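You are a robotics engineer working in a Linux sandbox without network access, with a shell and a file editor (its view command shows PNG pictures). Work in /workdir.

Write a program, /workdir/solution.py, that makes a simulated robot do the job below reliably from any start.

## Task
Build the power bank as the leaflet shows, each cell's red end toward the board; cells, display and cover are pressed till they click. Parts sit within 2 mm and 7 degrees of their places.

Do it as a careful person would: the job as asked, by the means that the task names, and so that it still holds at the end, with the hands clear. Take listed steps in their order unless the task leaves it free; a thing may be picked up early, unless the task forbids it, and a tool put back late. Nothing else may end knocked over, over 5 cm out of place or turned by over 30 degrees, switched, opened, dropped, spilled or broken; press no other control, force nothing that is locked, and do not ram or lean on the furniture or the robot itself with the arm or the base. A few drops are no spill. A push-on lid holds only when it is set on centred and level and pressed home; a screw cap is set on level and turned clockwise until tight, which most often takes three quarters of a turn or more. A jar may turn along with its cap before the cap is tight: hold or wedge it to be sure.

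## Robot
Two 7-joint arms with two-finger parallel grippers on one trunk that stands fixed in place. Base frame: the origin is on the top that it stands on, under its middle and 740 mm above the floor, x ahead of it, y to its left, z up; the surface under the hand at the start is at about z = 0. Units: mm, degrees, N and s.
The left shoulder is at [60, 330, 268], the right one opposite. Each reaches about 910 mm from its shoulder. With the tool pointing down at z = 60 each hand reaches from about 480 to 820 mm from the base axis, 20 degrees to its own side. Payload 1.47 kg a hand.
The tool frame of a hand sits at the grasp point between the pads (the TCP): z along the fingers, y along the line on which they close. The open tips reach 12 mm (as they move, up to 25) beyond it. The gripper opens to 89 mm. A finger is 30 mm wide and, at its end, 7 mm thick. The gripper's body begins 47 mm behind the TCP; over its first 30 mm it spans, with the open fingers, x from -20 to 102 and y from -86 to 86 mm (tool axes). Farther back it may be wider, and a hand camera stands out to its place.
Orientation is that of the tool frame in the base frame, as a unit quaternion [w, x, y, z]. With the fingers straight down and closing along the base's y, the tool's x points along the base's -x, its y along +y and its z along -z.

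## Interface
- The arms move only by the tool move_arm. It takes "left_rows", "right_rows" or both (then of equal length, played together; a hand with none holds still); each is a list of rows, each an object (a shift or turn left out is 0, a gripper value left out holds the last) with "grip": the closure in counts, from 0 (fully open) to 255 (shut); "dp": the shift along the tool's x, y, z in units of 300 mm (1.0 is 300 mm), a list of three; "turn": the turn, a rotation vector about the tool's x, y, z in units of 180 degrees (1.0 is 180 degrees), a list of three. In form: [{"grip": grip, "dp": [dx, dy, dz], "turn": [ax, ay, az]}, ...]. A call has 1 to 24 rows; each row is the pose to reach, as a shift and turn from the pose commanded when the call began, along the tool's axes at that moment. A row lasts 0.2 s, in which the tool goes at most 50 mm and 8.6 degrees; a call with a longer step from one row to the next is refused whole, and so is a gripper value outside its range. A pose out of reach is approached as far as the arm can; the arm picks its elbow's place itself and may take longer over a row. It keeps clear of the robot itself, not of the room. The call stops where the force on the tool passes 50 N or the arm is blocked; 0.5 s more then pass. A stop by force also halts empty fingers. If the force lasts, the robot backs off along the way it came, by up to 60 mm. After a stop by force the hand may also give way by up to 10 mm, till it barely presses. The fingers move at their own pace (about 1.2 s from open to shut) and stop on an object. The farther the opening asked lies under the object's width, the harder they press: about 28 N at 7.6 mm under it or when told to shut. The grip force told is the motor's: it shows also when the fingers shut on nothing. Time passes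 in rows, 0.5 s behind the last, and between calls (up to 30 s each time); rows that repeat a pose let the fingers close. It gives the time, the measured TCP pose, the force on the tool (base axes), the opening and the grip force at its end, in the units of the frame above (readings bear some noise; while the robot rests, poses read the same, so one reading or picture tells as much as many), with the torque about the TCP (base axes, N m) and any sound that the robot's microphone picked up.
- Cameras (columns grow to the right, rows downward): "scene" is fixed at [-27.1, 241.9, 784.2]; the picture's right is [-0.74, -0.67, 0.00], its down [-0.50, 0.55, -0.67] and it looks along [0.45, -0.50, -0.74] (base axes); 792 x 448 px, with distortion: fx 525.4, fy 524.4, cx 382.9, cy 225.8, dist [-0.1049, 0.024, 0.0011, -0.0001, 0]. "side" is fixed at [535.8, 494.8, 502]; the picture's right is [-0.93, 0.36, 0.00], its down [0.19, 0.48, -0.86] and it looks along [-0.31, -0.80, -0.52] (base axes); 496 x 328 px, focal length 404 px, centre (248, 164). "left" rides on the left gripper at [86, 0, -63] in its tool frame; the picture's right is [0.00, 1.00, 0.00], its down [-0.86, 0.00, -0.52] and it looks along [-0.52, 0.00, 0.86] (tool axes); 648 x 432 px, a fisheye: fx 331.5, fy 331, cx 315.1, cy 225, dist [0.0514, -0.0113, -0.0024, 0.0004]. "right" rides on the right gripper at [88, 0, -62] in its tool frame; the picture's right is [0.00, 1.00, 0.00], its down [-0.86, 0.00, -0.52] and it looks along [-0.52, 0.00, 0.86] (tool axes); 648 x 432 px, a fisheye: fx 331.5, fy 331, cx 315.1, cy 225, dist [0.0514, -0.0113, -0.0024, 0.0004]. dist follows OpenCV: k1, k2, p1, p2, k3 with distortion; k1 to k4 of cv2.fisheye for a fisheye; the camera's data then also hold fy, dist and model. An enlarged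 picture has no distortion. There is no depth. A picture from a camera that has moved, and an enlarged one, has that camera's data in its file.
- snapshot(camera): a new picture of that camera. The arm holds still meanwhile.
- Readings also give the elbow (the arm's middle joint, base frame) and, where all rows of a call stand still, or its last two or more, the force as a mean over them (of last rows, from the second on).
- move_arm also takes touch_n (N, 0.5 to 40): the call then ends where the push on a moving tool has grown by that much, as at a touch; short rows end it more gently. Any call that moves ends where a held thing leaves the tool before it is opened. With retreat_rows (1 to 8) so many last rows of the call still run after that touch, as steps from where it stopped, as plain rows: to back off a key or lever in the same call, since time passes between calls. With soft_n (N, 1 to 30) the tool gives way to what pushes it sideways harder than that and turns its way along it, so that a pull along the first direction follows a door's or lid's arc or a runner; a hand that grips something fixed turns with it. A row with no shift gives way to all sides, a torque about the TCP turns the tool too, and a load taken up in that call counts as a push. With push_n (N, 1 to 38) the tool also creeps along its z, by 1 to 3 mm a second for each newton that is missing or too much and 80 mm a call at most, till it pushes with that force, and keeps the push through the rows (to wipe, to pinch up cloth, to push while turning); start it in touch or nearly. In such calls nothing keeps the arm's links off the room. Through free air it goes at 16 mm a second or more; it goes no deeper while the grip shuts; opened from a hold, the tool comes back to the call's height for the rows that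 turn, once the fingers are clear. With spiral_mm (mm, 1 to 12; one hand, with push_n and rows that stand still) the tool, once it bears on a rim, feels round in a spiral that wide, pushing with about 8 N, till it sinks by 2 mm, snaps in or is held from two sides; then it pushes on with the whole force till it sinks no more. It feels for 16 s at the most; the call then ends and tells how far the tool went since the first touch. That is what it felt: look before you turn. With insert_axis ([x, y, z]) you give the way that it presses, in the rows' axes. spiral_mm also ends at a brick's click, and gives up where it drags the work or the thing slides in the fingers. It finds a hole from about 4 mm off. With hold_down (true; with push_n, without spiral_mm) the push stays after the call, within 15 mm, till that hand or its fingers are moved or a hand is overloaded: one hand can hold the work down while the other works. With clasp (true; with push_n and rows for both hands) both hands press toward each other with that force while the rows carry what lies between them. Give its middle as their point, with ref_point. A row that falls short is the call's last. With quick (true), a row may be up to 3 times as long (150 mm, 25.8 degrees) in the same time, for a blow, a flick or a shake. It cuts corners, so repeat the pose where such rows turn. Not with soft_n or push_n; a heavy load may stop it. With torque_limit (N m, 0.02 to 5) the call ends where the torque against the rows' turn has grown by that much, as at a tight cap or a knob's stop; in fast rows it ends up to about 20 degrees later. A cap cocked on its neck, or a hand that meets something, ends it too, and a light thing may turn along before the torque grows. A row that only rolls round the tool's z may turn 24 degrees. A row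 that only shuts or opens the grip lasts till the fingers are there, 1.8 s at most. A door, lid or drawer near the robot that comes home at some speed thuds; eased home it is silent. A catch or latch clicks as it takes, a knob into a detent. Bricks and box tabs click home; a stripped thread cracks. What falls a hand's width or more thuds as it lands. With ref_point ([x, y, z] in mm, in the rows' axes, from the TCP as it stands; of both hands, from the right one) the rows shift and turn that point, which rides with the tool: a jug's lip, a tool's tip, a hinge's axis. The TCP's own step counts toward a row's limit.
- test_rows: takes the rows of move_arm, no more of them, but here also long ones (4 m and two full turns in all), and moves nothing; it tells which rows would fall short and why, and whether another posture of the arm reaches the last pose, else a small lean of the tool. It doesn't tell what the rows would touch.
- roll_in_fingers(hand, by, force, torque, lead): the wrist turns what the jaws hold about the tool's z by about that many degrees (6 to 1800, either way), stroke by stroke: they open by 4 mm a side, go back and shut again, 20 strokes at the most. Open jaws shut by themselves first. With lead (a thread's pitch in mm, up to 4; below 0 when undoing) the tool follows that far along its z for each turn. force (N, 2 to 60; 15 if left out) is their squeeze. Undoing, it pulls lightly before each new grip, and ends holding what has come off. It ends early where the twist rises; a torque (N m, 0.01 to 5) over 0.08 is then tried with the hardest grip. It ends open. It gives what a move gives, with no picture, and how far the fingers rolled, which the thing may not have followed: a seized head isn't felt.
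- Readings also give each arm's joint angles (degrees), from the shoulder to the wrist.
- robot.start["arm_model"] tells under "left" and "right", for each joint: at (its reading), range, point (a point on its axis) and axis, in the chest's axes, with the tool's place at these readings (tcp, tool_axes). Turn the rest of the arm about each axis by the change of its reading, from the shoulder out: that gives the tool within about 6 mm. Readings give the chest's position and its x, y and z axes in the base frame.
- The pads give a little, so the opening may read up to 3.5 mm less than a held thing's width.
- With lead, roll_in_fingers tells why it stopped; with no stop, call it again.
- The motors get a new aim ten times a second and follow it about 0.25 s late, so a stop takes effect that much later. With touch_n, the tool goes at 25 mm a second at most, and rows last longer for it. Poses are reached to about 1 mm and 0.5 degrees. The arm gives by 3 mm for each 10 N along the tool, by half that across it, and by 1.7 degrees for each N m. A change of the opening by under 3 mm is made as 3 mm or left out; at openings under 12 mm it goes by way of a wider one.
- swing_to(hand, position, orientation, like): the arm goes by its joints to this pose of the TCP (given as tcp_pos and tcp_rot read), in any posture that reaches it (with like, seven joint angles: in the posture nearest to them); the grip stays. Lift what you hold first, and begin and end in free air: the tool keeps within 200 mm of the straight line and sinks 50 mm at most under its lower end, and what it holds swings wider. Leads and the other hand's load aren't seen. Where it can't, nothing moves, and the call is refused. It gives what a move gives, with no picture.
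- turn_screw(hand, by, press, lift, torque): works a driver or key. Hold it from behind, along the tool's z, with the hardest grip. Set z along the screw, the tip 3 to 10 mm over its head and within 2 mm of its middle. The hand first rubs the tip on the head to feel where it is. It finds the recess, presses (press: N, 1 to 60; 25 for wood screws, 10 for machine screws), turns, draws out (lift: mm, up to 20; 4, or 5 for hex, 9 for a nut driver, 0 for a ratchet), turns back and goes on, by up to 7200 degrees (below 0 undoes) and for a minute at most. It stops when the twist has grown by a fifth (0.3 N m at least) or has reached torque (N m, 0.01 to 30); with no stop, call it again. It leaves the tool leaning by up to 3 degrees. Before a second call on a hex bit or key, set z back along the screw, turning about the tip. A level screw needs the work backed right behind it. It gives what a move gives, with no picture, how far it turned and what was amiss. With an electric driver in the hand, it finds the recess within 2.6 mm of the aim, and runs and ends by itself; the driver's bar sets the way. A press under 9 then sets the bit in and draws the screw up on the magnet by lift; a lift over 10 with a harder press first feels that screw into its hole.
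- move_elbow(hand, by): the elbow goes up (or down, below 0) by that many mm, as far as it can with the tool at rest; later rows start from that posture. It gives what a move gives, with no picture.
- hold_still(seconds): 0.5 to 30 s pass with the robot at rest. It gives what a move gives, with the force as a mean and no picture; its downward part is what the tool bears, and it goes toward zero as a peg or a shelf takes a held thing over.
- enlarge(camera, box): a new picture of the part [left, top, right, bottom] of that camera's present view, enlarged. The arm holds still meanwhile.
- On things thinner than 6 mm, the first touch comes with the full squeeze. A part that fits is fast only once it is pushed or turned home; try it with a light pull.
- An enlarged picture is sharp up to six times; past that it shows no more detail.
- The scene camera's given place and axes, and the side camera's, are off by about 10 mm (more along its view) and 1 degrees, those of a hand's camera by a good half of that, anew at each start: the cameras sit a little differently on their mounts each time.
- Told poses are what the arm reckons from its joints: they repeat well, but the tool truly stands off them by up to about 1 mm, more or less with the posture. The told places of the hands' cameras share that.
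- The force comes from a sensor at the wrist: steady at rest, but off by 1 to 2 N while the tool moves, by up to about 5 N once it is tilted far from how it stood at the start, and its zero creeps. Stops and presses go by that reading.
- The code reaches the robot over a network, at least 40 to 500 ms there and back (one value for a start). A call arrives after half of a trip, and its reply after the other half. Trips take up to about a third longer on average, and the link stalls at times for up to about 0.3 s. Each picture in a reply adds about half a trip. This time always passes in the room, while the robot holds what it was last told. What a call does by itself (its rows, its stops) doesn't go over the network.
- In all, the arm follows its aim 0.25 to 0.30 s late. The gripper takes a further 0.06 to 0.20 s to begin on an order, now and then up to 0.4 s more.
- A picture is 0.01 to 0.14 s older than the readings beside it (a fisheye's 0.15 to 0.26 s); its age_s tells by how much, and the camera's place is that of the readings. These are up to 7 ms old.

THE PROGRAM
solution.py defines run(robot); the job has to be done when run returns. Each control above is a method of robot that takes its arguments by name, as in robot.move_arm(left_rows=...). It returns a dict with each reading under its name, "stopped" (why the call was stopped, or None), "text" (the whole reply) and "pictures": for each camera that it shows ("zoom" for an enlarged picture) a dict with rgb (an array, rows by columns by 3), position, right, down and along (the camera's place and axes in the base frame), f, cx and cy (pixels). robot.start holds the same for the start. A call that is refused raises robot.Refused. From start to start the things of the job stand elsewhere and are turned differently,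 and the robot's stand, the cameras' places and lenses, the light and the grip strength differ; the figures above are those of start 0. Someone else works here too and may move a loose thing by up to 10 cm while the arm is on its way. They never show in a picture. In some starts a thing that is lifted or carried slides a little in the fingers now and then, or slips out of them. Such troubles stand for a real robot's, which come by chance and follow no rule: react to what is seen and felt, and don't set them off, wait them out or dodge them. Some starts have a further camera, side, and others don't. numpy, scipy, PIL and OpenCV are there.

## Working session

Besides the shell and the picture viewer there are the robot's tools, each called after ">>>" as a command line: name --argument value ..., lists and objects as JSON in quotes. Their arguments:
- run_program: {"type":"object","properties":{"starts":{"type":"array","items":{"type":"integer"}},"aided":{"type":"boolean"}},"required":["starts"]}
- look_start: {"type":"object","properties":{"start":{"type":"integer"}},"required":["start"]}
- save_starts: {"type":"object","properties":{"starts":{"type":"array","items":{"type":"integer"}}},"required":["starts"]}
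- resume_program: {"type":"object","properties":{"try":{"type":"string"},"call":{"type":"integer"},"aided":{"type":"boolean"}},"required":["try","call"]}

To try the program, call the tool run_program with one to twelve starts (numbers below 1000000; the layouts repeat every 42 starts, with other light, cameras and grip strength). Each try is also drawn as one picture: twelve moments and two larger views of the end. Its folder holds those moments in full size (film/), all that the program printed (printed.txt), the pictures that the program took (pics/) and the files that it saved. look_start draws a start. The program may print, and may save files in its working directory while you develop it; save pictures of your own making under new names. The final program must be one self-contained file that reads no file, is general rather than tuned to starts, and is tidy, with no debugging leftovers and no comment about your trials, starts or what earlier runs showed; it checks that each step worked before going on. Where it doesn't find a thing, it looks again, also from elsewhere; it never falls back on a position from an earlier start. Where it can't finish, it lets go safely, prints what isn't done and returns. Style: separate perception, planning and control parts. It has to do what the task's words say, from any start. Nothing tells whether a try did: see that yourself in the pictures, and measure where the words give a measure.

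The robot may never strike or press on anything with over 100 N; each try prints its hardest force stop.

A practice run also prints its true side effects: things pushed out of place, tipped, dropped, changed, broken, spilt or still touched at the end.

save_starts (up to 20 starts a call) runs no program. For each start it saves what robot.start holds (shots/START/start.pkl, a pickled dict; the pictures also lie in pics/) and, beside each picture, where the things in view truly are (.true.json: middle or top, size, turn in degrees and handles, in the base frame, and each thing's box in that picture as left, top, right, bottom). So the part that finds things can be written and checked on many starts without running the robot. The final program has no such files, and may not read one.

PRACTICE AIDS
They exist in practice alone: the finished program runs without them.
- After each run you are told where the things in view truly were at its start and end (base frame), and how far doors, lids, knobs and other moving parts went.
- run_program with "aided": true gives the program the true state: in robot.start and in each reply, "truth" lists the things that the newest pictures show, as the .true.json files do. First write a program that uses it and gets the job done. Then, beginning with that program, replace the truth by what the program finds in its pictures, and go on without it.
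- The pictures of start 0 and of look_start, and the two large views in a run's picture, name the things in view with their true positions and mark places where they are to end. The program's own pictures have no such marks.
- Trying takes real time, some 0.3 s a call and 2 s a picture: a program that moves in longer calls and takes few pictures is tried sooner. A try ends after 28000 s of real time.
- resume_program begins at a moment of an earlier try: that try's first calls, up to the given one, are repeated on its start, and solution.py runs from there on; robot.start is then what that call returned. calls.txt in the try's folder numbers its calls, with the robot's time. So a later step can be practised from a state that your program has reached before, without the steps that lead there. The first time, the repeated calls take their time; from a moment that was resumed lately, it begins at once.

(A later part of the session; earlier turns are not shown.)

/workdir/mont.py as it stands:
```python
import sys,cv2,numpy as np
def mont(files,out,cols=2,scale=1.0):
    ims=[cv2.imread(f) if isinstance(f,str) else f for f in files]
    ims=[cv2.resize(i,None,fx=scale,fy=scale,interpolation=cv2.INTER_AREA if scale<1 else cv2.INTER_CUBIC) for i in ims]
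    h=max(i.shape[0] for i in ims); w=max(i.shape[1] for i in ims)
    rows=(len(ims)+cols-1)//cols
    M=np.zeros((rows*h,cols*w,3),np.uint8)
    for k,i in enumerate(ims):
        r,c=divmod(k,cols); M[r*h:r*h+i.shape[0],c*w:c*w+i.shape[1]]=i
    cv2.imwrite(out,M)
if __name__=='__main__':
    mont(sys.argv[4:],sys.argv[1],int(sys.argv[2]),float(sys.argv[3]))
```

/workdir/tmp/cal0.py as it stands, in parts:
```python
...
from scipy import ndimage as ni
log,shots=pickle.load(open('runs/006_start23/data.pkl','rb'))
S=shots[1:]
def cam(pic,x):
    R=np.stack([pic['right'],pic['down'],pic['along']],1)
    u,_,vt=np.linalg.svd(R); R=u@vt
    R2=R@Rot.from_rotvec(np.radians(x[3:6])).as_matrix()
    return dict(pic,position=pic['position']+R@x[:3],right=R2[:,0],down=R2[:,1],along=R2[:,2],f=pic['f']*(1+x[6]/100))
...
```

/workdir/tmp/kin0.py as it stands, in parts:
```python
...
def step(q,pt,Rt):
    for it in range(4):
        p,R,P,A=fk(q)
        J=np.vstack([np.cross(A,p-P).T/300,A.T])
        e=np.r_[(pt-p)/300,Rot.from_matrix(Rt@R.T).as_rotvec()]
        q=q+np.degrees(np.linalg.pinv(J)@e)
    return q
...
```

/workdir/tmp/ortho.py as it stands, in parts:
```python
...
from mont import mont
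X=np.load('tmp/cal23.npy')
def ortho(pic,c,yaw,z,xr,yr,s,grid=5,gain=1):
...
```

View /workdir/tmp/a.png

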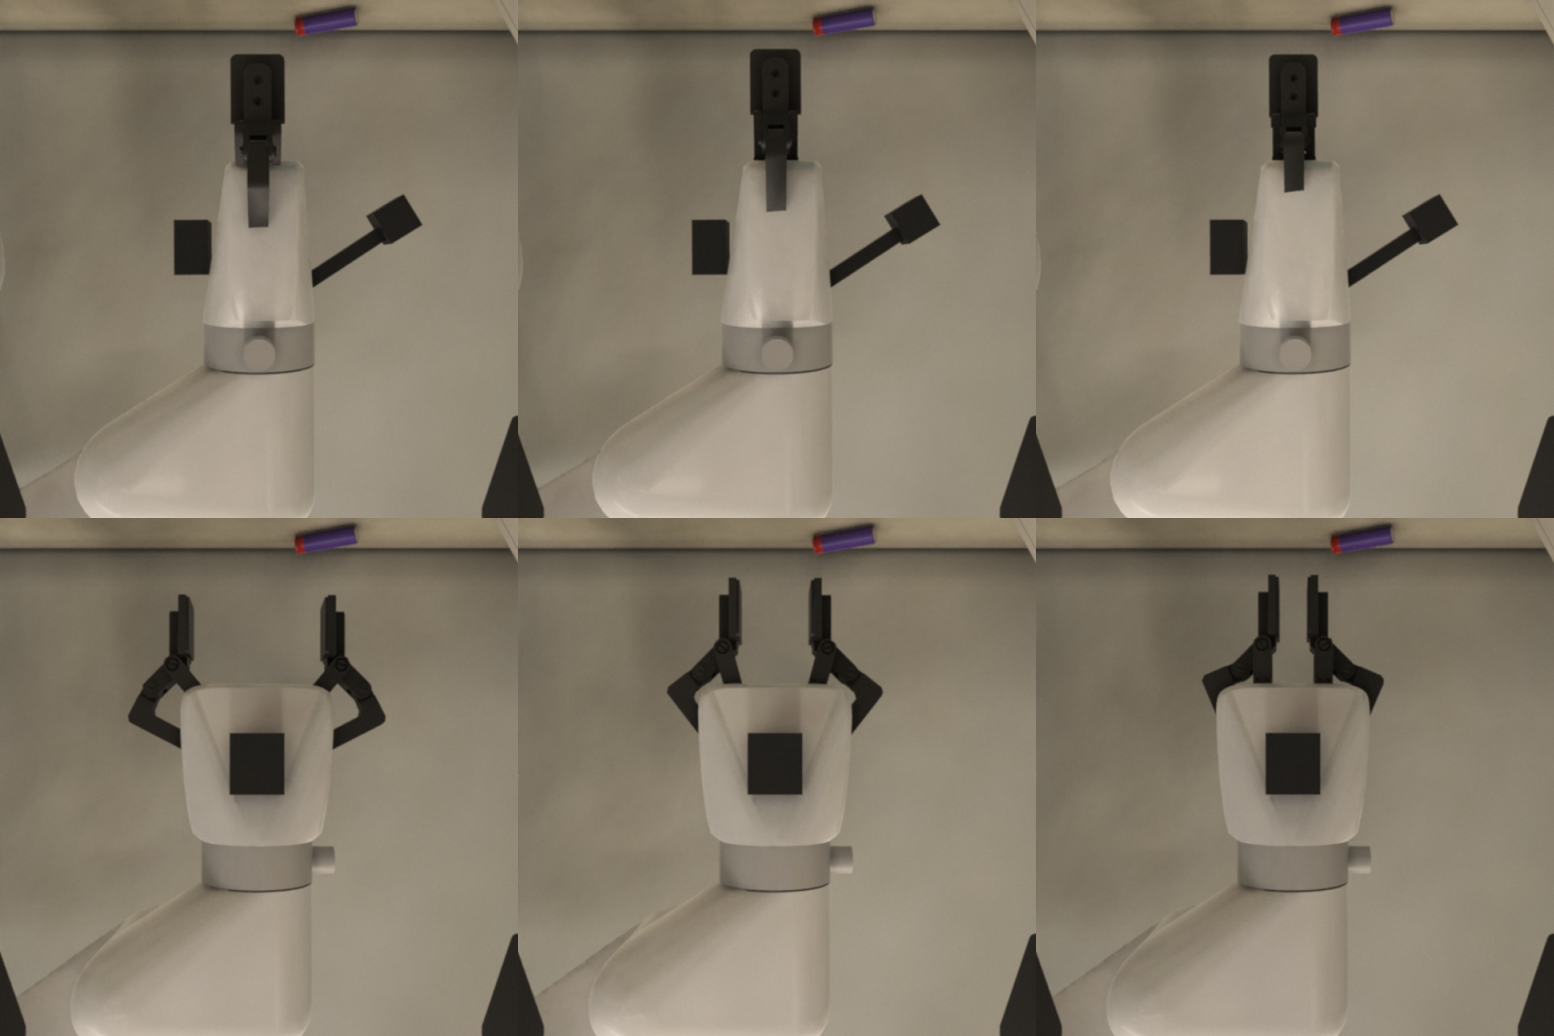

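View /workdir/tmp/b.png

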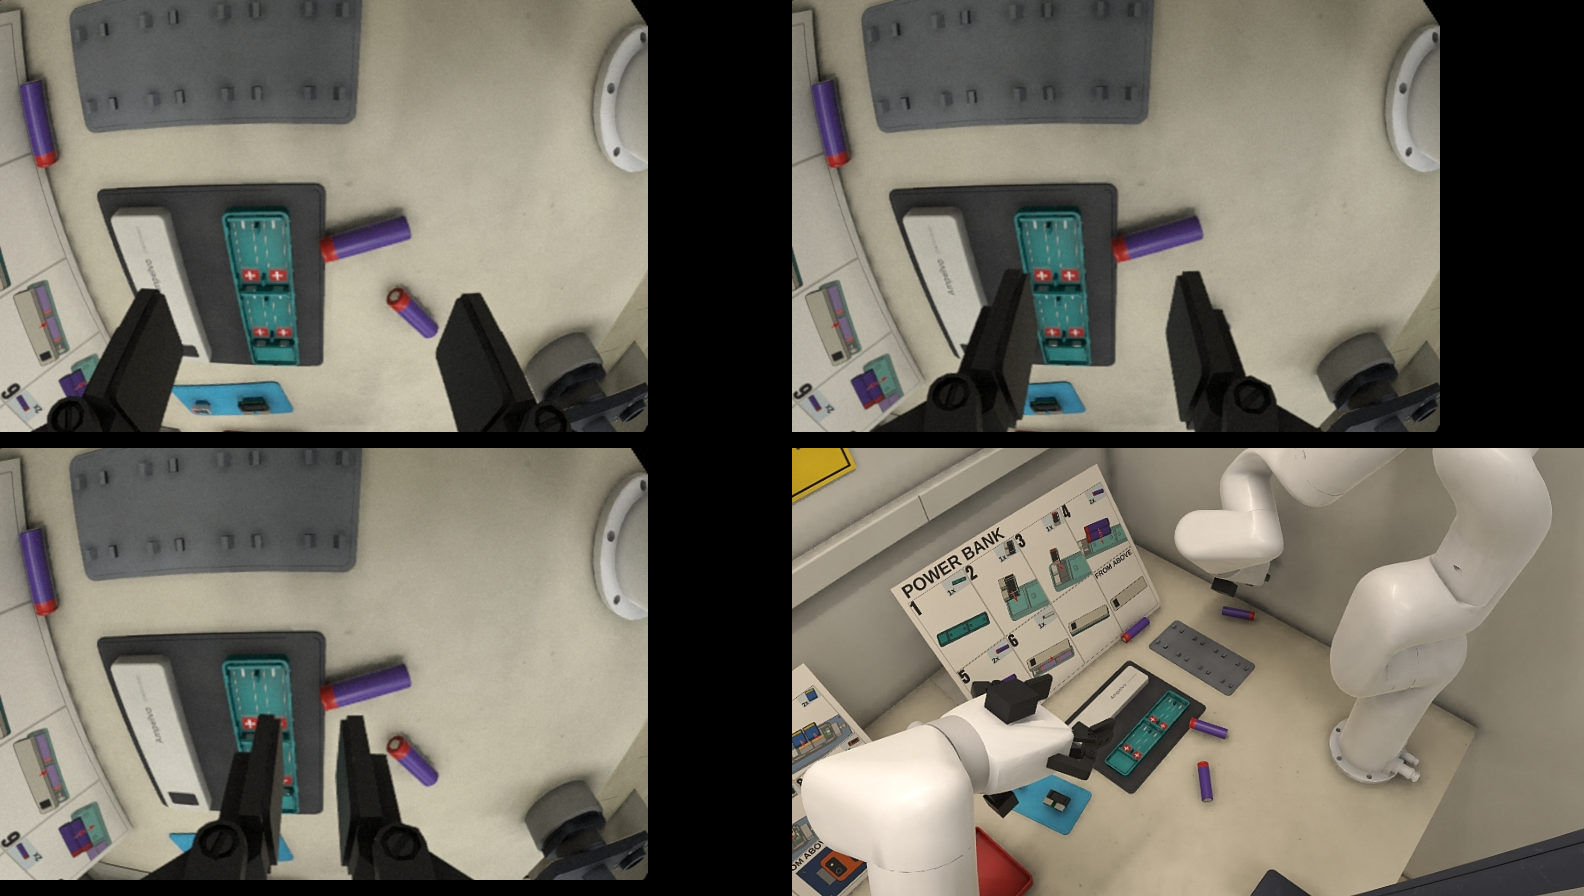

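```bash
mkdir -p /workdir/src; cd /workdir; cat > src/a_head.py <<'E'
"""Build the power bank: board, display, four cells and cover go into the case.

The parts of this file, in order:
  geometry     rigid transforms
  parts        shapes of the things, each in its own frame
  perception   finding things by colour, fitting their edges, calibrating a hand camera
  planning     arm kinematics, clearances, choice of grips and postures
  control      moves of one hand, with the checks that go with them
  task         the leaflet's steps, each one checked

Lengths are in mm, angles in degrees. A pose is a 4 x 4 matrix. A part's frame lies in the
middle of its underside (a cell's: in its middle); in the finished power bank all frames are
parallel, with x pointing away from the board's end.
"""
import itertools
from dataclasses import dataclass, field

import cv2
import numpy as np
from scipy import ndimage
from scipy.optimize import least_squares
from scipy.spatial.transform import Rotation


# ======================================================================== geometry

def rot(axis, degrees):
    return Rotation.from_euler(axis, degrees, degrees=True).as_matrix()


def rotvec(vector):
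    return Rotation.from_rotvec(vector, degrees=True).as_matrix()


def turn_of(matrix):
    return Rotation.from_matrix(matrix).as_rotvec(degrees=True)


def pose(position=(0, 0, 0), rotation=np.eye(3)):
    result = np.eye(4)
    result[:3, :3], result[:3, 3] = rotation, position
    return result


def flat_pose(x, y, z, yaw):
    return pose((x, y, z), rot('z', yaw))


def inverse(p):
    return pose(-p[:3, :3].T @ p[:3, 3], p[:3, :3].T)


def apply(p, points):
    return np.asarray(points, float) @ p[:3, :3].T + p[:3, 3]


def shifted(p, shift):
    return pose(p[:3, 3] + shift, p[:3, :3])


def raised(p, height):
    return shifted(p, (0, 0, height))


def nudged(p, step):
    """The pose moved by a shift and a turn, both along its own axes."""
    return p @ pose(step[:3], rotvec(step[3:6]))


def difference(a, b):
    """The shift and turn, along a's axes, that lead from a to b."""
    d = inverse(a) @ b
    return np.r_[d[:3, 3], turn_of(d[:3, :3])]


def distance(a, b):
    return float(np.linalg.norm(a[:3, 3] - b[:3, 3]))


def angle_between(a, b):
    return float(np.linalg.norm(difference(a, b)[3:]))


def yaw_of(p):
    return float(np.degrees(np.arctan2(p[1, 0], p[0, 0])))


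def tilt_of(p):
    return float(np.degrees(np.arccos(np.clip(p[2, 2], -1, 1))))


def wrap(degrees):
    return (degrees + 180) % 360 - 180


def unit(v):
    v = np.asarray(v, float)
    return v / np.maximum(np.linalg.norm(v, axis=-1, keepdims=True), 1e-12)


def corners(low, high):
    return np.array(list(itertools.product(*zip(low, high))), float)


def box_distance(points, frame, low, high):
    """Signed distance of points from a box given in a frame."""
    local = apply(inverse(frame), points)
    out = np.maximum(np.asarray(low) - local, local - np.asarray(high))
    return np.linalg.norm(np.maximum(out, 0), axis=-1) + np.minimum(out.max(axis=-1), 0)


def segment_distance(points, a, b):
    a, b = np.asarray(a, float), np.asarray(b, float)
    share = np.clip((points - a) @ (b - a) / max((b - a) @ (b - a), 1e-9), 0, 1)
    return np.linalg.norm(points - a - share[..., None] * (b - a), axis=-1)

E
cat > tmp/geo_common.py <<'E'
import sys; sys.path.insert(0,'.'); sys.path.insert(0,'tmp')
from lib0 import *
from cal0 import cam,S
from ortho import ortho,X
from mont import mont
E
cat > tmp/o2.py <<'E'
from geo_common import *
import json,glob
f=sorted(glob.glob('runs/005_start1/pics/*_zoom.png'))
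def load(fn):
    d=json.load(open(fn[:-3]+'json')); d={k:np.array(v) if isinstance(v,list) else v for k,v in d.items()}; d['rgb']=cv2.imread(fn)[:,:,::-1]; return d
b=load(f[6]); d=load(f[9])
def centre(pic,u,z):
    r=pic['along']+pic['right']*(u[0]-pic['cx'])/pic['f']+pic['down']*(u[1]-pic['cy'])/pic['f']
    return pic['position']+r*(z-pic['position'][2])/r[2]
cb=centre(b,(277,280),17); cd=centre(d,(276,273),18)
ims=[ortho(b,cb,-114,0,(-16,16),(-21,21),20,2,1.8),ortho(d,cd,-114,0,(-16,16),(-21,21),20,2)]
mont(ims,'tmp/a.png',2,1)
c=np.array([362.2,-138,3]); yaw=-88.7
ims=[ortho(cam(S[i][4],X),c,yaw,z,(-95,-45),(-27,27),14,2,1.3) for i,z in((1,9),(10,9),(15,9))]
for i in range(3): pass
mont(ims,'tmp/b.png',3,0.9)
E
python3 tmp/o2.py
```

```text
56
```

View /workdir/tmp/a.png

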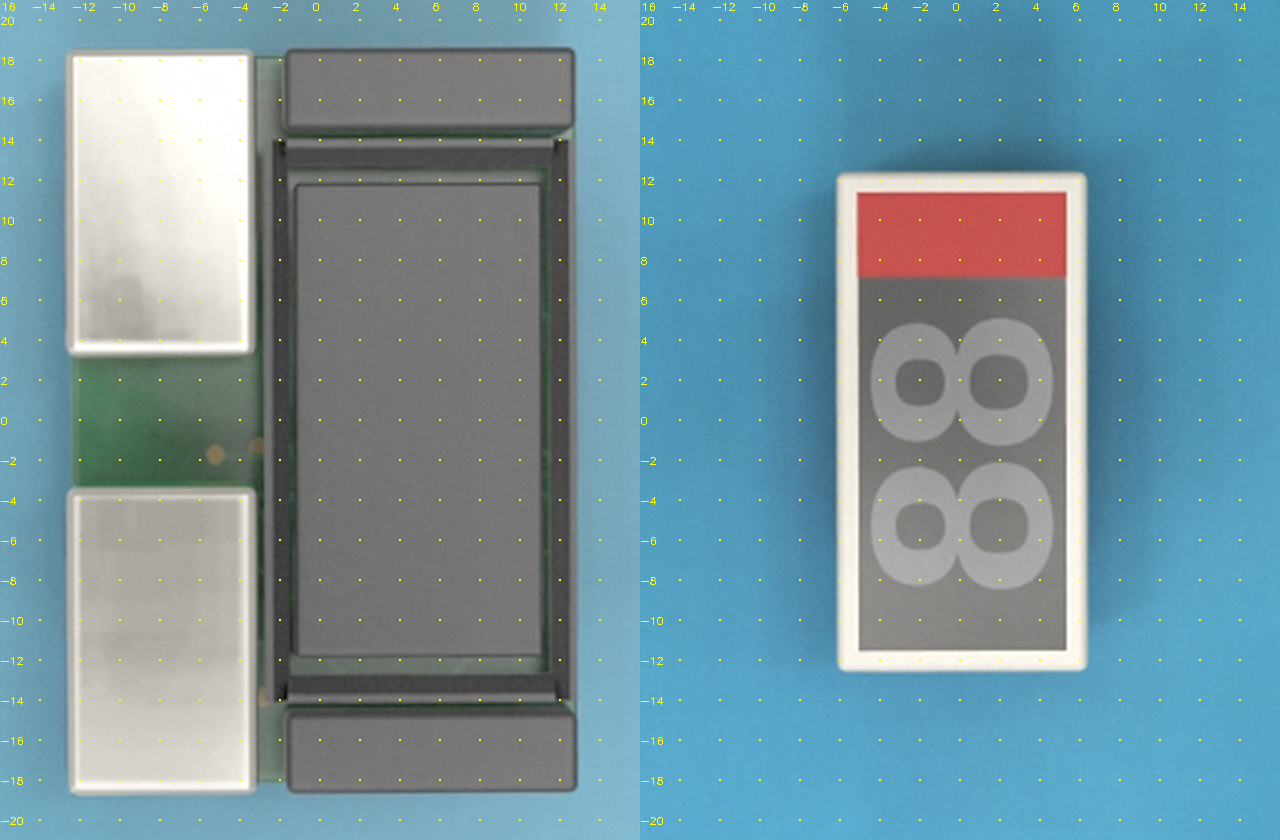

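View /workdir/tmp/b.png

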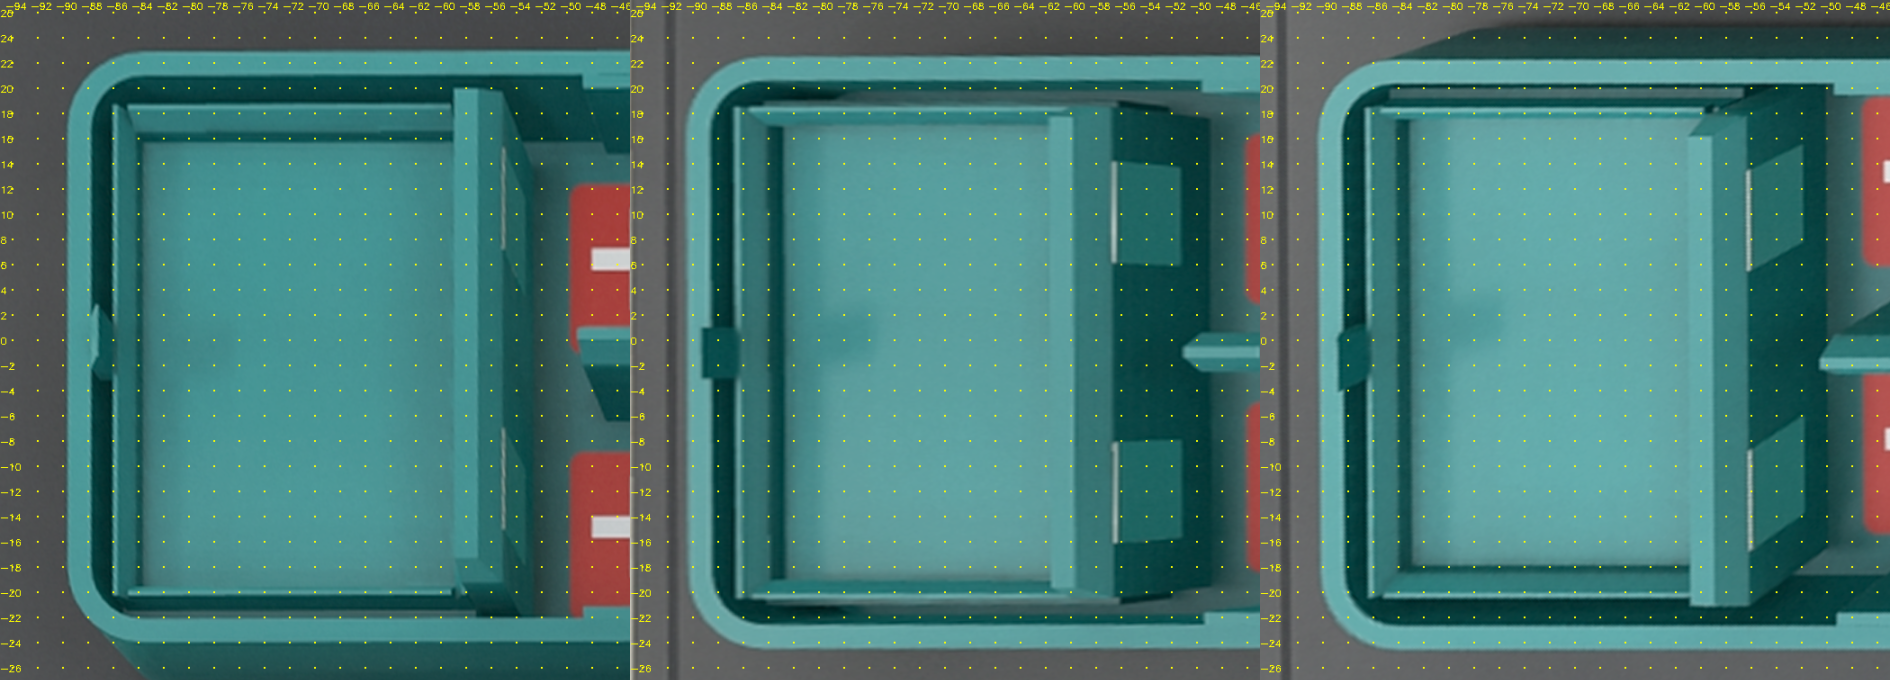

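```bash
cd /workdir; cat > src/b_parts.py <<'E'

# ======================================================================== parts

# Colour mixes that are higher on the inner side of an edge than on the outer side.
LIGHT = (0.33, 0.34, 0.33)
DARK = (-0.33, -0.34, -0.33)
WHITE = (0.0, 0.5, 0.5)
PALE = (0.0, 0.0, 1.0)
RED = (1.0, -1.0, 0.0)
WARM = (1.0, 0.0, 0.0)
TEAL = (-1.0, 1.0, 0.0)
MAGENTA = (0.5, -1.0, 0.5)
RED_NOT_PURPLE = (0.7, 0.0, -0.7)
NOT_BLUE = (0.5, 0.0, -0.5)


@dataclass
class Edges:
    """Points on a thing's edges, with the way along, the way out and the colour inside."""
    points: np.ndarray
    along: np.ndarray
    out: np.ndarray
    colour: np.ndarray

    def __getitem__(self, keep):
        return Edges(self.points[keep], self.along[keep], self.out[keep], self.colour[keep])

    def __len__(self):
        return len(self.points)

    @staticmethod
    def join(pieces):
        return Edges(*(np.concatenate([getattr(piece, name) for piece in pieces])
                       for name in ('points', 'along', 'out', 'colour')))

    def facing(self, eye):
        return np.sum((eye - self.points) * self.out, axis=1) > 0


def line(a, b, out, colour, gap=1.0, margin=0.5):
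    a, b = np.asarray(a, float), np.asarray(b, float)
    length = np.linalg.norm(b - a)
    count = max(2, int(round((length - 2 * margin) / gap)) + 1)
    share = np.linspace(margin, length - margin, count)[:, None] / length
    return Edges(a + share * (b - a), *(np.tile(np.asarray(v, float), (count, 1))
                                        for v in (unit(b - a), out, colour)))


def rectangle(xs, ys, z, colour, gap=1.0, margin=0.5, sides='xXyY'):
    """Edges of a level rectangle; x and y name its low sides, X and Y its high ones."""
    (x0, x1), (y0, y1) = sorted(xs), sorted(ys)
    ends = {'x': ((x0, y0), (x0, y1), (-1, 0, 0)), 'X': ((x1, y0), (x1, y1), (1, 0, 0)),
            'y': ((x0, y0), (x1, y0), (0, -1, 0)), 'Y': ((x0, y1), (x1, y1), (0, 1, 0))}
    return Edges.join([line((*ends[s][0], z), (*ends[s][1], z), ends[s][2], colour, gap, margin)
                       for s in sides])


def silhouette(xs, ys, zs, colour, eye, gap=1.0, margin=0.5, sides='xXyY'):
    """Outline of an upright box: the top of the walls turned away, the foot of the others."""
    foot, top = (rectangle(xs, ys, z, colour, gap, margin, sides) for z in zs)
    return Edges.join([foot[foot.facing(eye)], top[~top.facing(eye)]])
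E
cat > src/d_fit.py <<'E'

# ======================================================================== perception

class Camera:
    """What is known about one camera: how far it truly sits off its told place."""

    def __init__(self):
        self.error = np.zeros(6)
        self.calibrated = False


class View:
    """One picture with its lens and the place it was taken from."""

    def __init__(self, picture, camera):
        self.rgb = np.asarray(picture['rgb'])
        self.camera = camera
        axes = np.stack([picture[name] for name in ('right', 'down', 'along')], axis=1)
        self.told = pose(picture['position'], Rotation.from_matrix(axes).as_matrix())
        self.focal = np.array([picture['f'], picture.get('fy', picture['f'])], float)
        self.centre = np.array([picture['cx'], picture['cy']], float)
        self.model, self.dist = picture.get('model'), picture.get('dist')
        self.size = np.array(self.rgb.shape[1::-1])
        self.blockers = []
        self._smooth = {}

    @property
    def pose(self):
        return nudged(self.told, self.camera.error)

    def project(self, points, camera_pose=None):
        """Pixels of points; those behind the camera land far outside the picture."""
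        local = apply(inverse(self.pose if camera_pose is None else camera_pose), points)
        radius = np.maximum(np.hypot(local[..., 0], local[..., 1]), 1e-9)
        theta = np.arctan2(radius, local[..., 2])
        if self.model == 'fisheye':
            bent = theta * (1 + sum(k * theta ** (2 * i + 2) for i, k in enumerate(self.dist)))
            bent = np.where(theta < 1.4, bent, 9.0)
        else:
            bent = np.tan(np.minimum(theta, 1.4))
            if self.model == 'radial':
                bent = np.where(bent < 1.2, bent * (1 + self.dist[0] * bent ** 2 + self.dist[1] * bent ** 4), 9.0)
        return local[..., :2] * (bent / radius)[..., None] * self.focal + self.centre

    def inside(self, pixels, margin=0):
        return np.all((pixels >= margin) & (pixels <= self.size - 1 - margin), axis=-1)

    def pixels_per_mm(self, point):
        return self.focal[0] / np.linalg.norm(np.asarray(point) - self.told[:3, 3])

    def smooth(self, sigma):
        sigma = round(float(sigma), 1)
        if sigma not in self._smooth:
            self._smooth[sigma] = cv2.GaussianBlur(self.rgb.astype(np.float32), (0, 0), sigma)
        return self._smooth[sigma]

    def sample(self, pixels, sigma=0.6):
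        flat = np.clip(pixels, -9, 3000).astype(np.float32).reshape(len(pixels), -1, 2)
        values = cv2.remap(self.smooth(sigma), flat[..., 0], flat[..., 1], cv2.INTER_LINEAR,
                           borderMode=cv2.BORDER_REPLICATE)
        return values.reshape(*pixels.shape[:-1], 3)

    def hidden(self, points, boxes=()):
        """Which points lie behind the fingers or behind one of the (frame, low, high) boxes."""
        result = np.zeros(points.shape[:-1], bool)
        eye = self.pose[:3, 3]
        for frame, low, high in [*self.blockers, *boxes]:
            to_box = inverse(frame)
            start, way = apply(to_box, eye), (points - eye) @ to_box[:3, :3].T
            way = np.where(np.abs(way) < 1e-9, 1e-9, way)
            a, b = (np.asarray(low) - start) / way, (np.asarray(high) - start) / way
            enter, leave = np.minimum(a, b).max(axis=-1), np.maximum(a, b).min(axis=-1)
            result |= (enter < leave) & (enter < 1) & (leave > 0)
        return result


def visible_edges(view, shape, place):
    """The edges of a shape that a view can show, their pixels and the outward normals there."""
    edges = shape.edges(apply(inverse(place), view.pose[:3, 3]))
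    points = apply(place, edges.points)
    keep = view.inside(view.project(points), 5) & ~view.hidden(points, [(place, *b) for b in shape.walls])
    edges = edges[keep]
    pixels, ahead, outside = (view.project(apply(place, edges.points + step))
                              for step in (0, 0.2 * edges.along, 0.2 * edges.out))
    normals = unit(ahead - pixels)[:, ::-1] * (1, -1)
    normals *= np.sign(np.sum(normals * (outside - pixels), axis=1))[:, None]
    return edges, pixels, normals


@dataclass
class Matches:
    """Model points paired with the picture's edges; 'asked' counts the unpaired ones too."""
    view: View
    points: np.ndarray
    pixels: np.ndarray
    normals: np.ndarray
    weights: np.ndarray
    asked: int

    def gaps(self, place, camera_pose=None):
        seen = self.view.project(apply(place, self.points), camera_pose)
        return np.sum((seen - self.pixels) * self.normals, axis=1)


def match_edges(view, shape, place, reach):
    """Seek each visible edge across its length, up to 'reach' mm from where it is expected."""
    edges, pixels, normals = visible_edges(view, shape, place)
    if not len(edges):
        return Matches(view, edges.points, pixels, normals, np.zeros(0), 0)
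    span = max(2.5, reach * view.pixels_per_mm(place[:3, 3]))
    offsets = np.arange(-np.ceil(span) - 3, np.ceil(span) + 3.1, 0.5)
    tangents = normals[:, ::-1] * (1, -1)
    grid = (pixels[:, None, None] + offsets[None, :, None, None] * normals[:, None, None]
            + np.array([-1.5, 0, 1.5])[None, None, :, None] * tangents[:, None, None])
    profile = np.einsum('nktc,nc->nk', view.sample(grid), edges.colour) / 3
    drop = -5 * ndimage.gaussian_filter1d(profile, 1.6, axis=1, order=1, mode='nearest')
    peak = (drop >= np.roll(drop, 1, 1)) & (drop > np.roll(drop, -1, 1)) & (np.abs(offsets) <= span)
    merit = np.where(peak, np.maximum(drop, 0) * np.exp(-(offsets / span) ** 2), 0)
    rows, best = np.arange(len(edges)), np.clip(merit.argmax(axis=1), 1, len(offsets) - 2)
    before, top, after = (drop[rows, best + k] for k in (-1, 0, 1))
    where = offsets[best] + 0.25 * (before - after) / np.minimum(before - 2 * top + after, -1e-6)
    found = (merit[rows, best] > 0) & (top > 5)
    return Matches(view, edges.points[found], (pixels + where[:, None] * normals)[found],
                   normals[found], np.sqrt(np.minimum(top[found] / 25, 1)), len(edges))
E
cat > tmp/geofit.py <<'E'
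import sys; sys.path.insert(0,'.'); sys.path.insert(0,'tmp')
for f in ('a_head','b_parts','d_fit'): exec(open(f'src/{f}.py').read())
import pickle,glob,json
from mont import mont
log,shots=pickle.load(open('runs/006_start23/data.pkl','rb')); S=shots[1:]
camR=Camera(); camR.error=np.load('tmp/cal23.npy')[:6]
class Shape:
    def __init__(s,fn,p,walls=()): s.fn,s.p,s.walls=fn,dict(p),list(walls)
    def edges(s,eye): return s.fn(s.p,eye)
def draw(view,shape,place,m):
    im=cv2.resize(view.rgb[:,:,::-1],None,fx=1,fy=1)
    e,px,n=visible_edges(view,shape,place)
    for u in px: cv2.circle(im,(int(u[0]*16),int(u[1]*16)),16,(255,0,255),-1,cv2.LINE_AA,4)
    g=m.gaps(place)
    for u,gg in zip(m.pixels,g): cv2.circle(im,(int(u[0]*16),int(u[1]*16)),16,(0,255,0) if abs(gg)<1 else (0,200,255),-1,cv2.LINE_AA,4)
    return im
def geofit(views,shape,place,free,reaches=(2,1.2,.7,.5,.4),vs=(0.4,0.05)):
    """free dims + per-view pose; edges are matched by nearest model sample id"""
    places=[place.copy() for v in views]
    for reach in reaches:
        M=[]
        for v,pl in zip(views,places):
            m=match_edges(v,shape,pl,reach); eye=apply(inverse(pl),v.pose[:3,3])
            full=shape.edges(eye).points
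            idx=[np.argmin(np.linalg.norm(full-p,axis=1)) for p in m.points]
            D=[]
            for k in free:
                q=dict(shape.p); q[k]+=1e-4; D.append((shape.fn(q,eye).points-full)[idx]/1e-4)
            M.append((m,np.array(D).reshape(len(free),-1,3),m.points.copy()))
        nf=len(free)
        def res(x):
            base=nudged(place,x[nf:nf+6]); out=[]
            for i,(m,D,P0) in enumerate(M):
                d=x[nf+6+6*i:nf+12+6*i]
                m.points=P0+np.einsum('k,knc->nc',x[:nf],D)
                out+= [m.gaps(nudged(base,d))*m.weights/1.0, d[:3]/vs[0]*1, d[3:]/vs[1]*1]
            return np.concatenate(out+[x[:nf]/3])
        x0=np.r_[np.zeros(nf+6),np.concatenate([difference(place,p) for p in places])]
        s=least_squares(res,x0,loss='cauchy' if reach<1.5 else 'soft_l1',f_scale=max(1,reach*2),max_nfev=12)
        for k,d in zip(free,s.x): shape.p[k]+=d
        place=nudged(place,s.x[nf:nf+6]); places=[nudged(place,s.x[nf+6+6*i:nf+12+6*i]) for i in range(len(views))]
    ims=[]
    for v,pl in zip(views,places):
        m=match_edges(v,shape,pl,.4); g=m.gaps(pl); ims.append(draw(v,shape,pl,m))
        print(m.asked,len(g),round(np.median(abs(g)),2),np.round(difference(place,pl),2),end=' | ')
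    print(); print({k:round(float(v),2) for k,v in shape.p.items()}); print(np.round(place[:3,3],2),yaw_of(place),tilt_of(place))
    return ims
def case_edges(p,eye):
    out=[]
    for bay in (0,1):
        for side in (-1,1):
            x,y=bay*p['pitch'],side*p['lane']
            out.append(rectangle((x+p['rx0'],x+p['rx1']),(y+p['ry0'],y+p['ry1']),p['floor'],RED,1.5,1.5))
            cx,cy=x+p['px'],y+p['py']
            for s in (-1,1):
                out.append(rectangle((cx+s*p['pw'],cx+s*p['pl']),(cy-p['pw'],cy+p['pw']),p['floor'],WHITE,1,.6,'yY'+'xX'[s>0]))
                out.append(rectangle((cx-p['pw'],cx+p['pw']),(cy+s*p['pw'],cy+s*p['pl']),p['floor'],WHITE,1,.6,'xX'+'yY'[s>0]))
            out.append(rectangle((x+p['mx0'],x+p['mx1']),(y+p['my']-p['mw'],y+p['my']+p['mw']),p['floor'],WARM,1.5,.6))
    out.append(silhouette((-p['L'],p['L']),(-p['W'],p['W']),(p['foot'],p['rim']),TEAL,eye,2,7.5))
    inner=rectangle((-p['L']+p['t'],p['L']-p['t']),(-p['W']+p['t'],p['W']-p['t']),p['rim'],DARK,2,6,'xyY')
    out.append(inner[~inner.facing(eye)])
    return Edges.join(out)
if __name__=='__main__':
    p=dict(pitch=70.5,lane=11.05,rx0=-51,rx1=-39,ry0=-7,ry1=7,px=-45,py=.8,pw=.9,pl=4.1,mx0=0,mx1=8,my=0,mw=.9,floor=2,foot=0.3,rim=9,L=89,W=23.5,t=2)
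    walls=[((-89,21.4,0),(89,23.3,8.6)),((-89,-23.3,0),(89,-21.4,8.6)),((-59,-20,0),(-54,20,12)),((12,-20,0),(17,20,12)),((82.5,-20,0),(87,20,12))]+[((x-3.3,-1.8,0),(x+3.3,1.8,11)) for x in (-44.5,3,26,73.5)]
    sh=Shape(case_edges,p,walls)
    views=[View(S[i][4],camR) for i in (0,1,2,3,4,6,7,8,10,11,12,13,15,16,17,18)]
    ims=geofit(views,sh,flat_pose(362.2-.7,-138+1,3,-88.7),[k for k in p if k not in('floor',)])
    mont([ims[i] for i in (1,3,4,8,12,13)],'tmp/a.png',3,1)
E
time python3 tmp/geofit.py
```

```text
Traceback (most recent call last):
  File "/workdir/tmp/geofit.py", line 68, in <module>
    ims=geofit(views,sh,flat_pose(362.2-.7,-138+1,3,-88.7),[k for k in p if k not in('floor',)])
  File "/workdir/tmp/geofit.py", line 28, in geofit
    q=dict(shape.p); q[k]+=1e-4; D.append((shape.fn(q,eye).points-full)[idx]/1e-4)
                                           ~~~~~~~~~~~~~~~~~~~~~~^~~~~
ValueError: operands could not be broadcast together with shapes (610,3) (611,3) 

real	0m0.525s
user	0m0.605s
sys	0m0.086s
```

View /workdir/tmp/a.png

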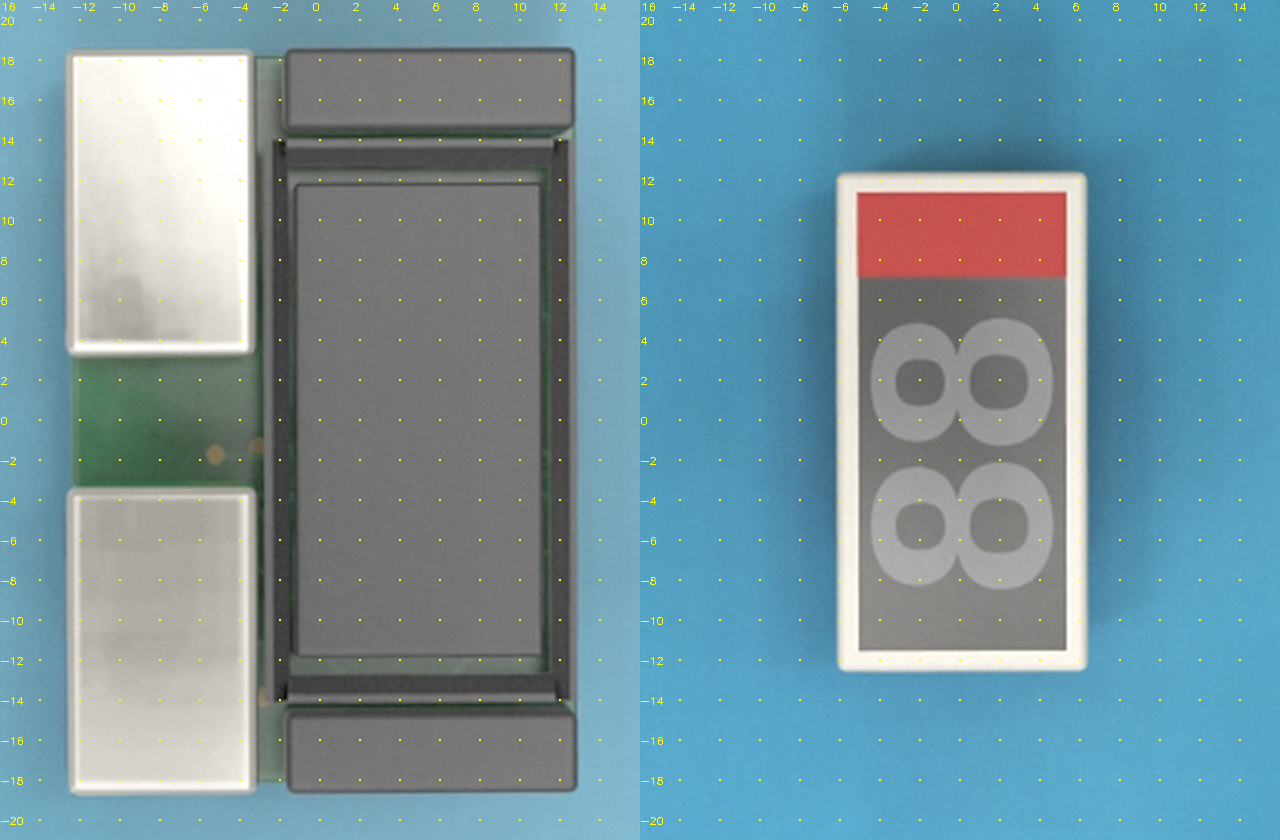

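```bash
cd /workdir; sed -i 's|count = max(2, int(round((length - 2 \* margin) / gap)) + 1)|count = max(2, int((length - 2 * margin) / gap + 1.437))|' src/b_parts.py; time python3 tmp/geofit.py
```

```text
592 583 0.08 [ 0.24 -0.08 -0.15 -0.02  0.01 -0.03] | 243 236 0.12 [ 0.32 -0.13  0.06 -0.01 -0.   -0.02] | 266 260 0.12 [ 0.27 -0.04 -0.29 -0.04  0.01 -0.01] | 319 313 0.11 [ 0.16 -0.08 -0.1  -0.01  0.   -0.01] | 690 675 0.08 [-0.11  0.05 -0.23 -0.01  0.67 -0.15] | 245 245 0.09 [-0.32  0.06 -0.09 -0.01 -0.02 -0.  ] | 276 272 0.07 [-0.23 -0.02  0.12 -0.01 -0.02  0.02] | 389 386 0.08 [-0.28  0.1  -0.11 -0.   -0.11 -0.02] | 307 299 0.08 [ 0.07 -0.1   0.21  0.01  0.    0.  ] | 305 297 0.09 [-0.09 -0.11  0.02  0.01  0.    0.02] | 464 448 0.09 [-0.03 -0.09  0.32  0.02 -0.04  0.03] | 690 670 0.08 [ 0.01  0.53  0.38 -0.02 -0.01 -0.04] | 249 246 0.07 [-0.02  0.1   0.03  0.04  0.03  0.03] | 268 267 0.1 [ 0.11 -0.04 -0.07  0.02  0.03  0.04] | 382 379 0.1 [ 0.05 -0.02 -0.03  0.02  0.02  0.05] | 599 589 0.1 [-0.14  0.25  0.11  0.   -0.01 -0.01] | 
{'pitch': 70.49, 'lane': 11.02, 'rx0': -50.6, 'rx1': -38.59, 'ry0': -7.04, 'ry1': 6.94, 'px': -44.77, 'py': 0.77, 'pw': 0.91, 'pl': 4.17, 'mx0': -0.01, 'mx1': 8.05, 'my': 0.0, 'mw': 0.88, 'floor': 2.0, 'foot': 0.97, 'rim': 9.76, 'L': 88.46, 'W': 23.39, 't': 1.87}
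[ 361.42 -136.79    3.06] -88.6340125226664 0.19898845369297186
real	0m11.858s
user	0m16.714s
sys	0m0.198s
```

```bash
cd /workdir; sed -i 's/^    return ims$/    shape.places=places; shape.place=place\n    return ims/' tmp/geofit.py; cat >> tmp/geofit.py <<'E'
    def ortho(v,pl,z,xr,yr,s=14,grid=2,gain=1.4):
        xs=np.arange(xr[0],xr[1],1/s); ys=np.arange(yr[1],yr[0],-1/s); A,B=np.meshgrid(xs,ys)
        im=v.sample(v.project(apply(pl,np.stack([A,B,0*A+z],-1))),0.3)[:,:,::-1]
        im=(255*(im/255.)**(1/gain)).astype(np.uint8).copy()
        for x in range(int(np.ceil(xr[0]/grid))*grid,int(xr[1]),grid):
            if x%(2*grid)==0: cv2.putText(im,str(x),(int((x-xr[0])*s)-8,10),0,.35,(0,255,255))
            for y in range(int(np.ceil(yr[0]/grid))*grid,int(yr[1]),grid):
                r,c=int(round((yr[1]-y)*s)),int(round((x-xr[0])*s)); im[r-1:r+1,c-1:c+1]=(0,255,255)
        for y in range(int(np.ceil(yr[0]/grid))*grid,int(yr[1]),grid): cv2.putText(im,str(y),(0,int((yr[1]-y)*s)+4),0,.35,(0,255,255))
        return im
    for i in range(len(views)): print(i,np.round(apply(inverse(sh.places[i]),views[i].pose[:3,3])),end='; ')
    o=[ortho(views[i],sh.places[i],2,xr,(-2,26)) for i,xr in((8,(-90,-46)),(10,(0,44)),(9,(46,90)),(1,(-90,-46)),(3,(0,44)),(2,(46,90)))]
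    mont(o,'tmp/a.png',3,1)
E
python3 tmp/geofit.py | tail -1
```

```text
0 [  -0. -113.  201.]; 1 [  -0. -113.  201.]; 2 [  -0. -113.  202.]; 3 [  -0. -113.  201.]; 4 [ -0.   4. 232.]; 5 [ 82. -81. 201.]; 6 [ 82. -81. 200.]; 7 [ 82. -81. 201.]; 8 [114.  -1. 200.]; 9 [114.  -1. 200.]; 10 [114.  -1. 200.]; 11 [ 18.  -0. 231.]; 12 [ 83.  79. 200.]; 13 [ 83.  79. 200.]; 14 [ 83.  79. 200.]; 15 [ 16.  74. 220.]; 
```

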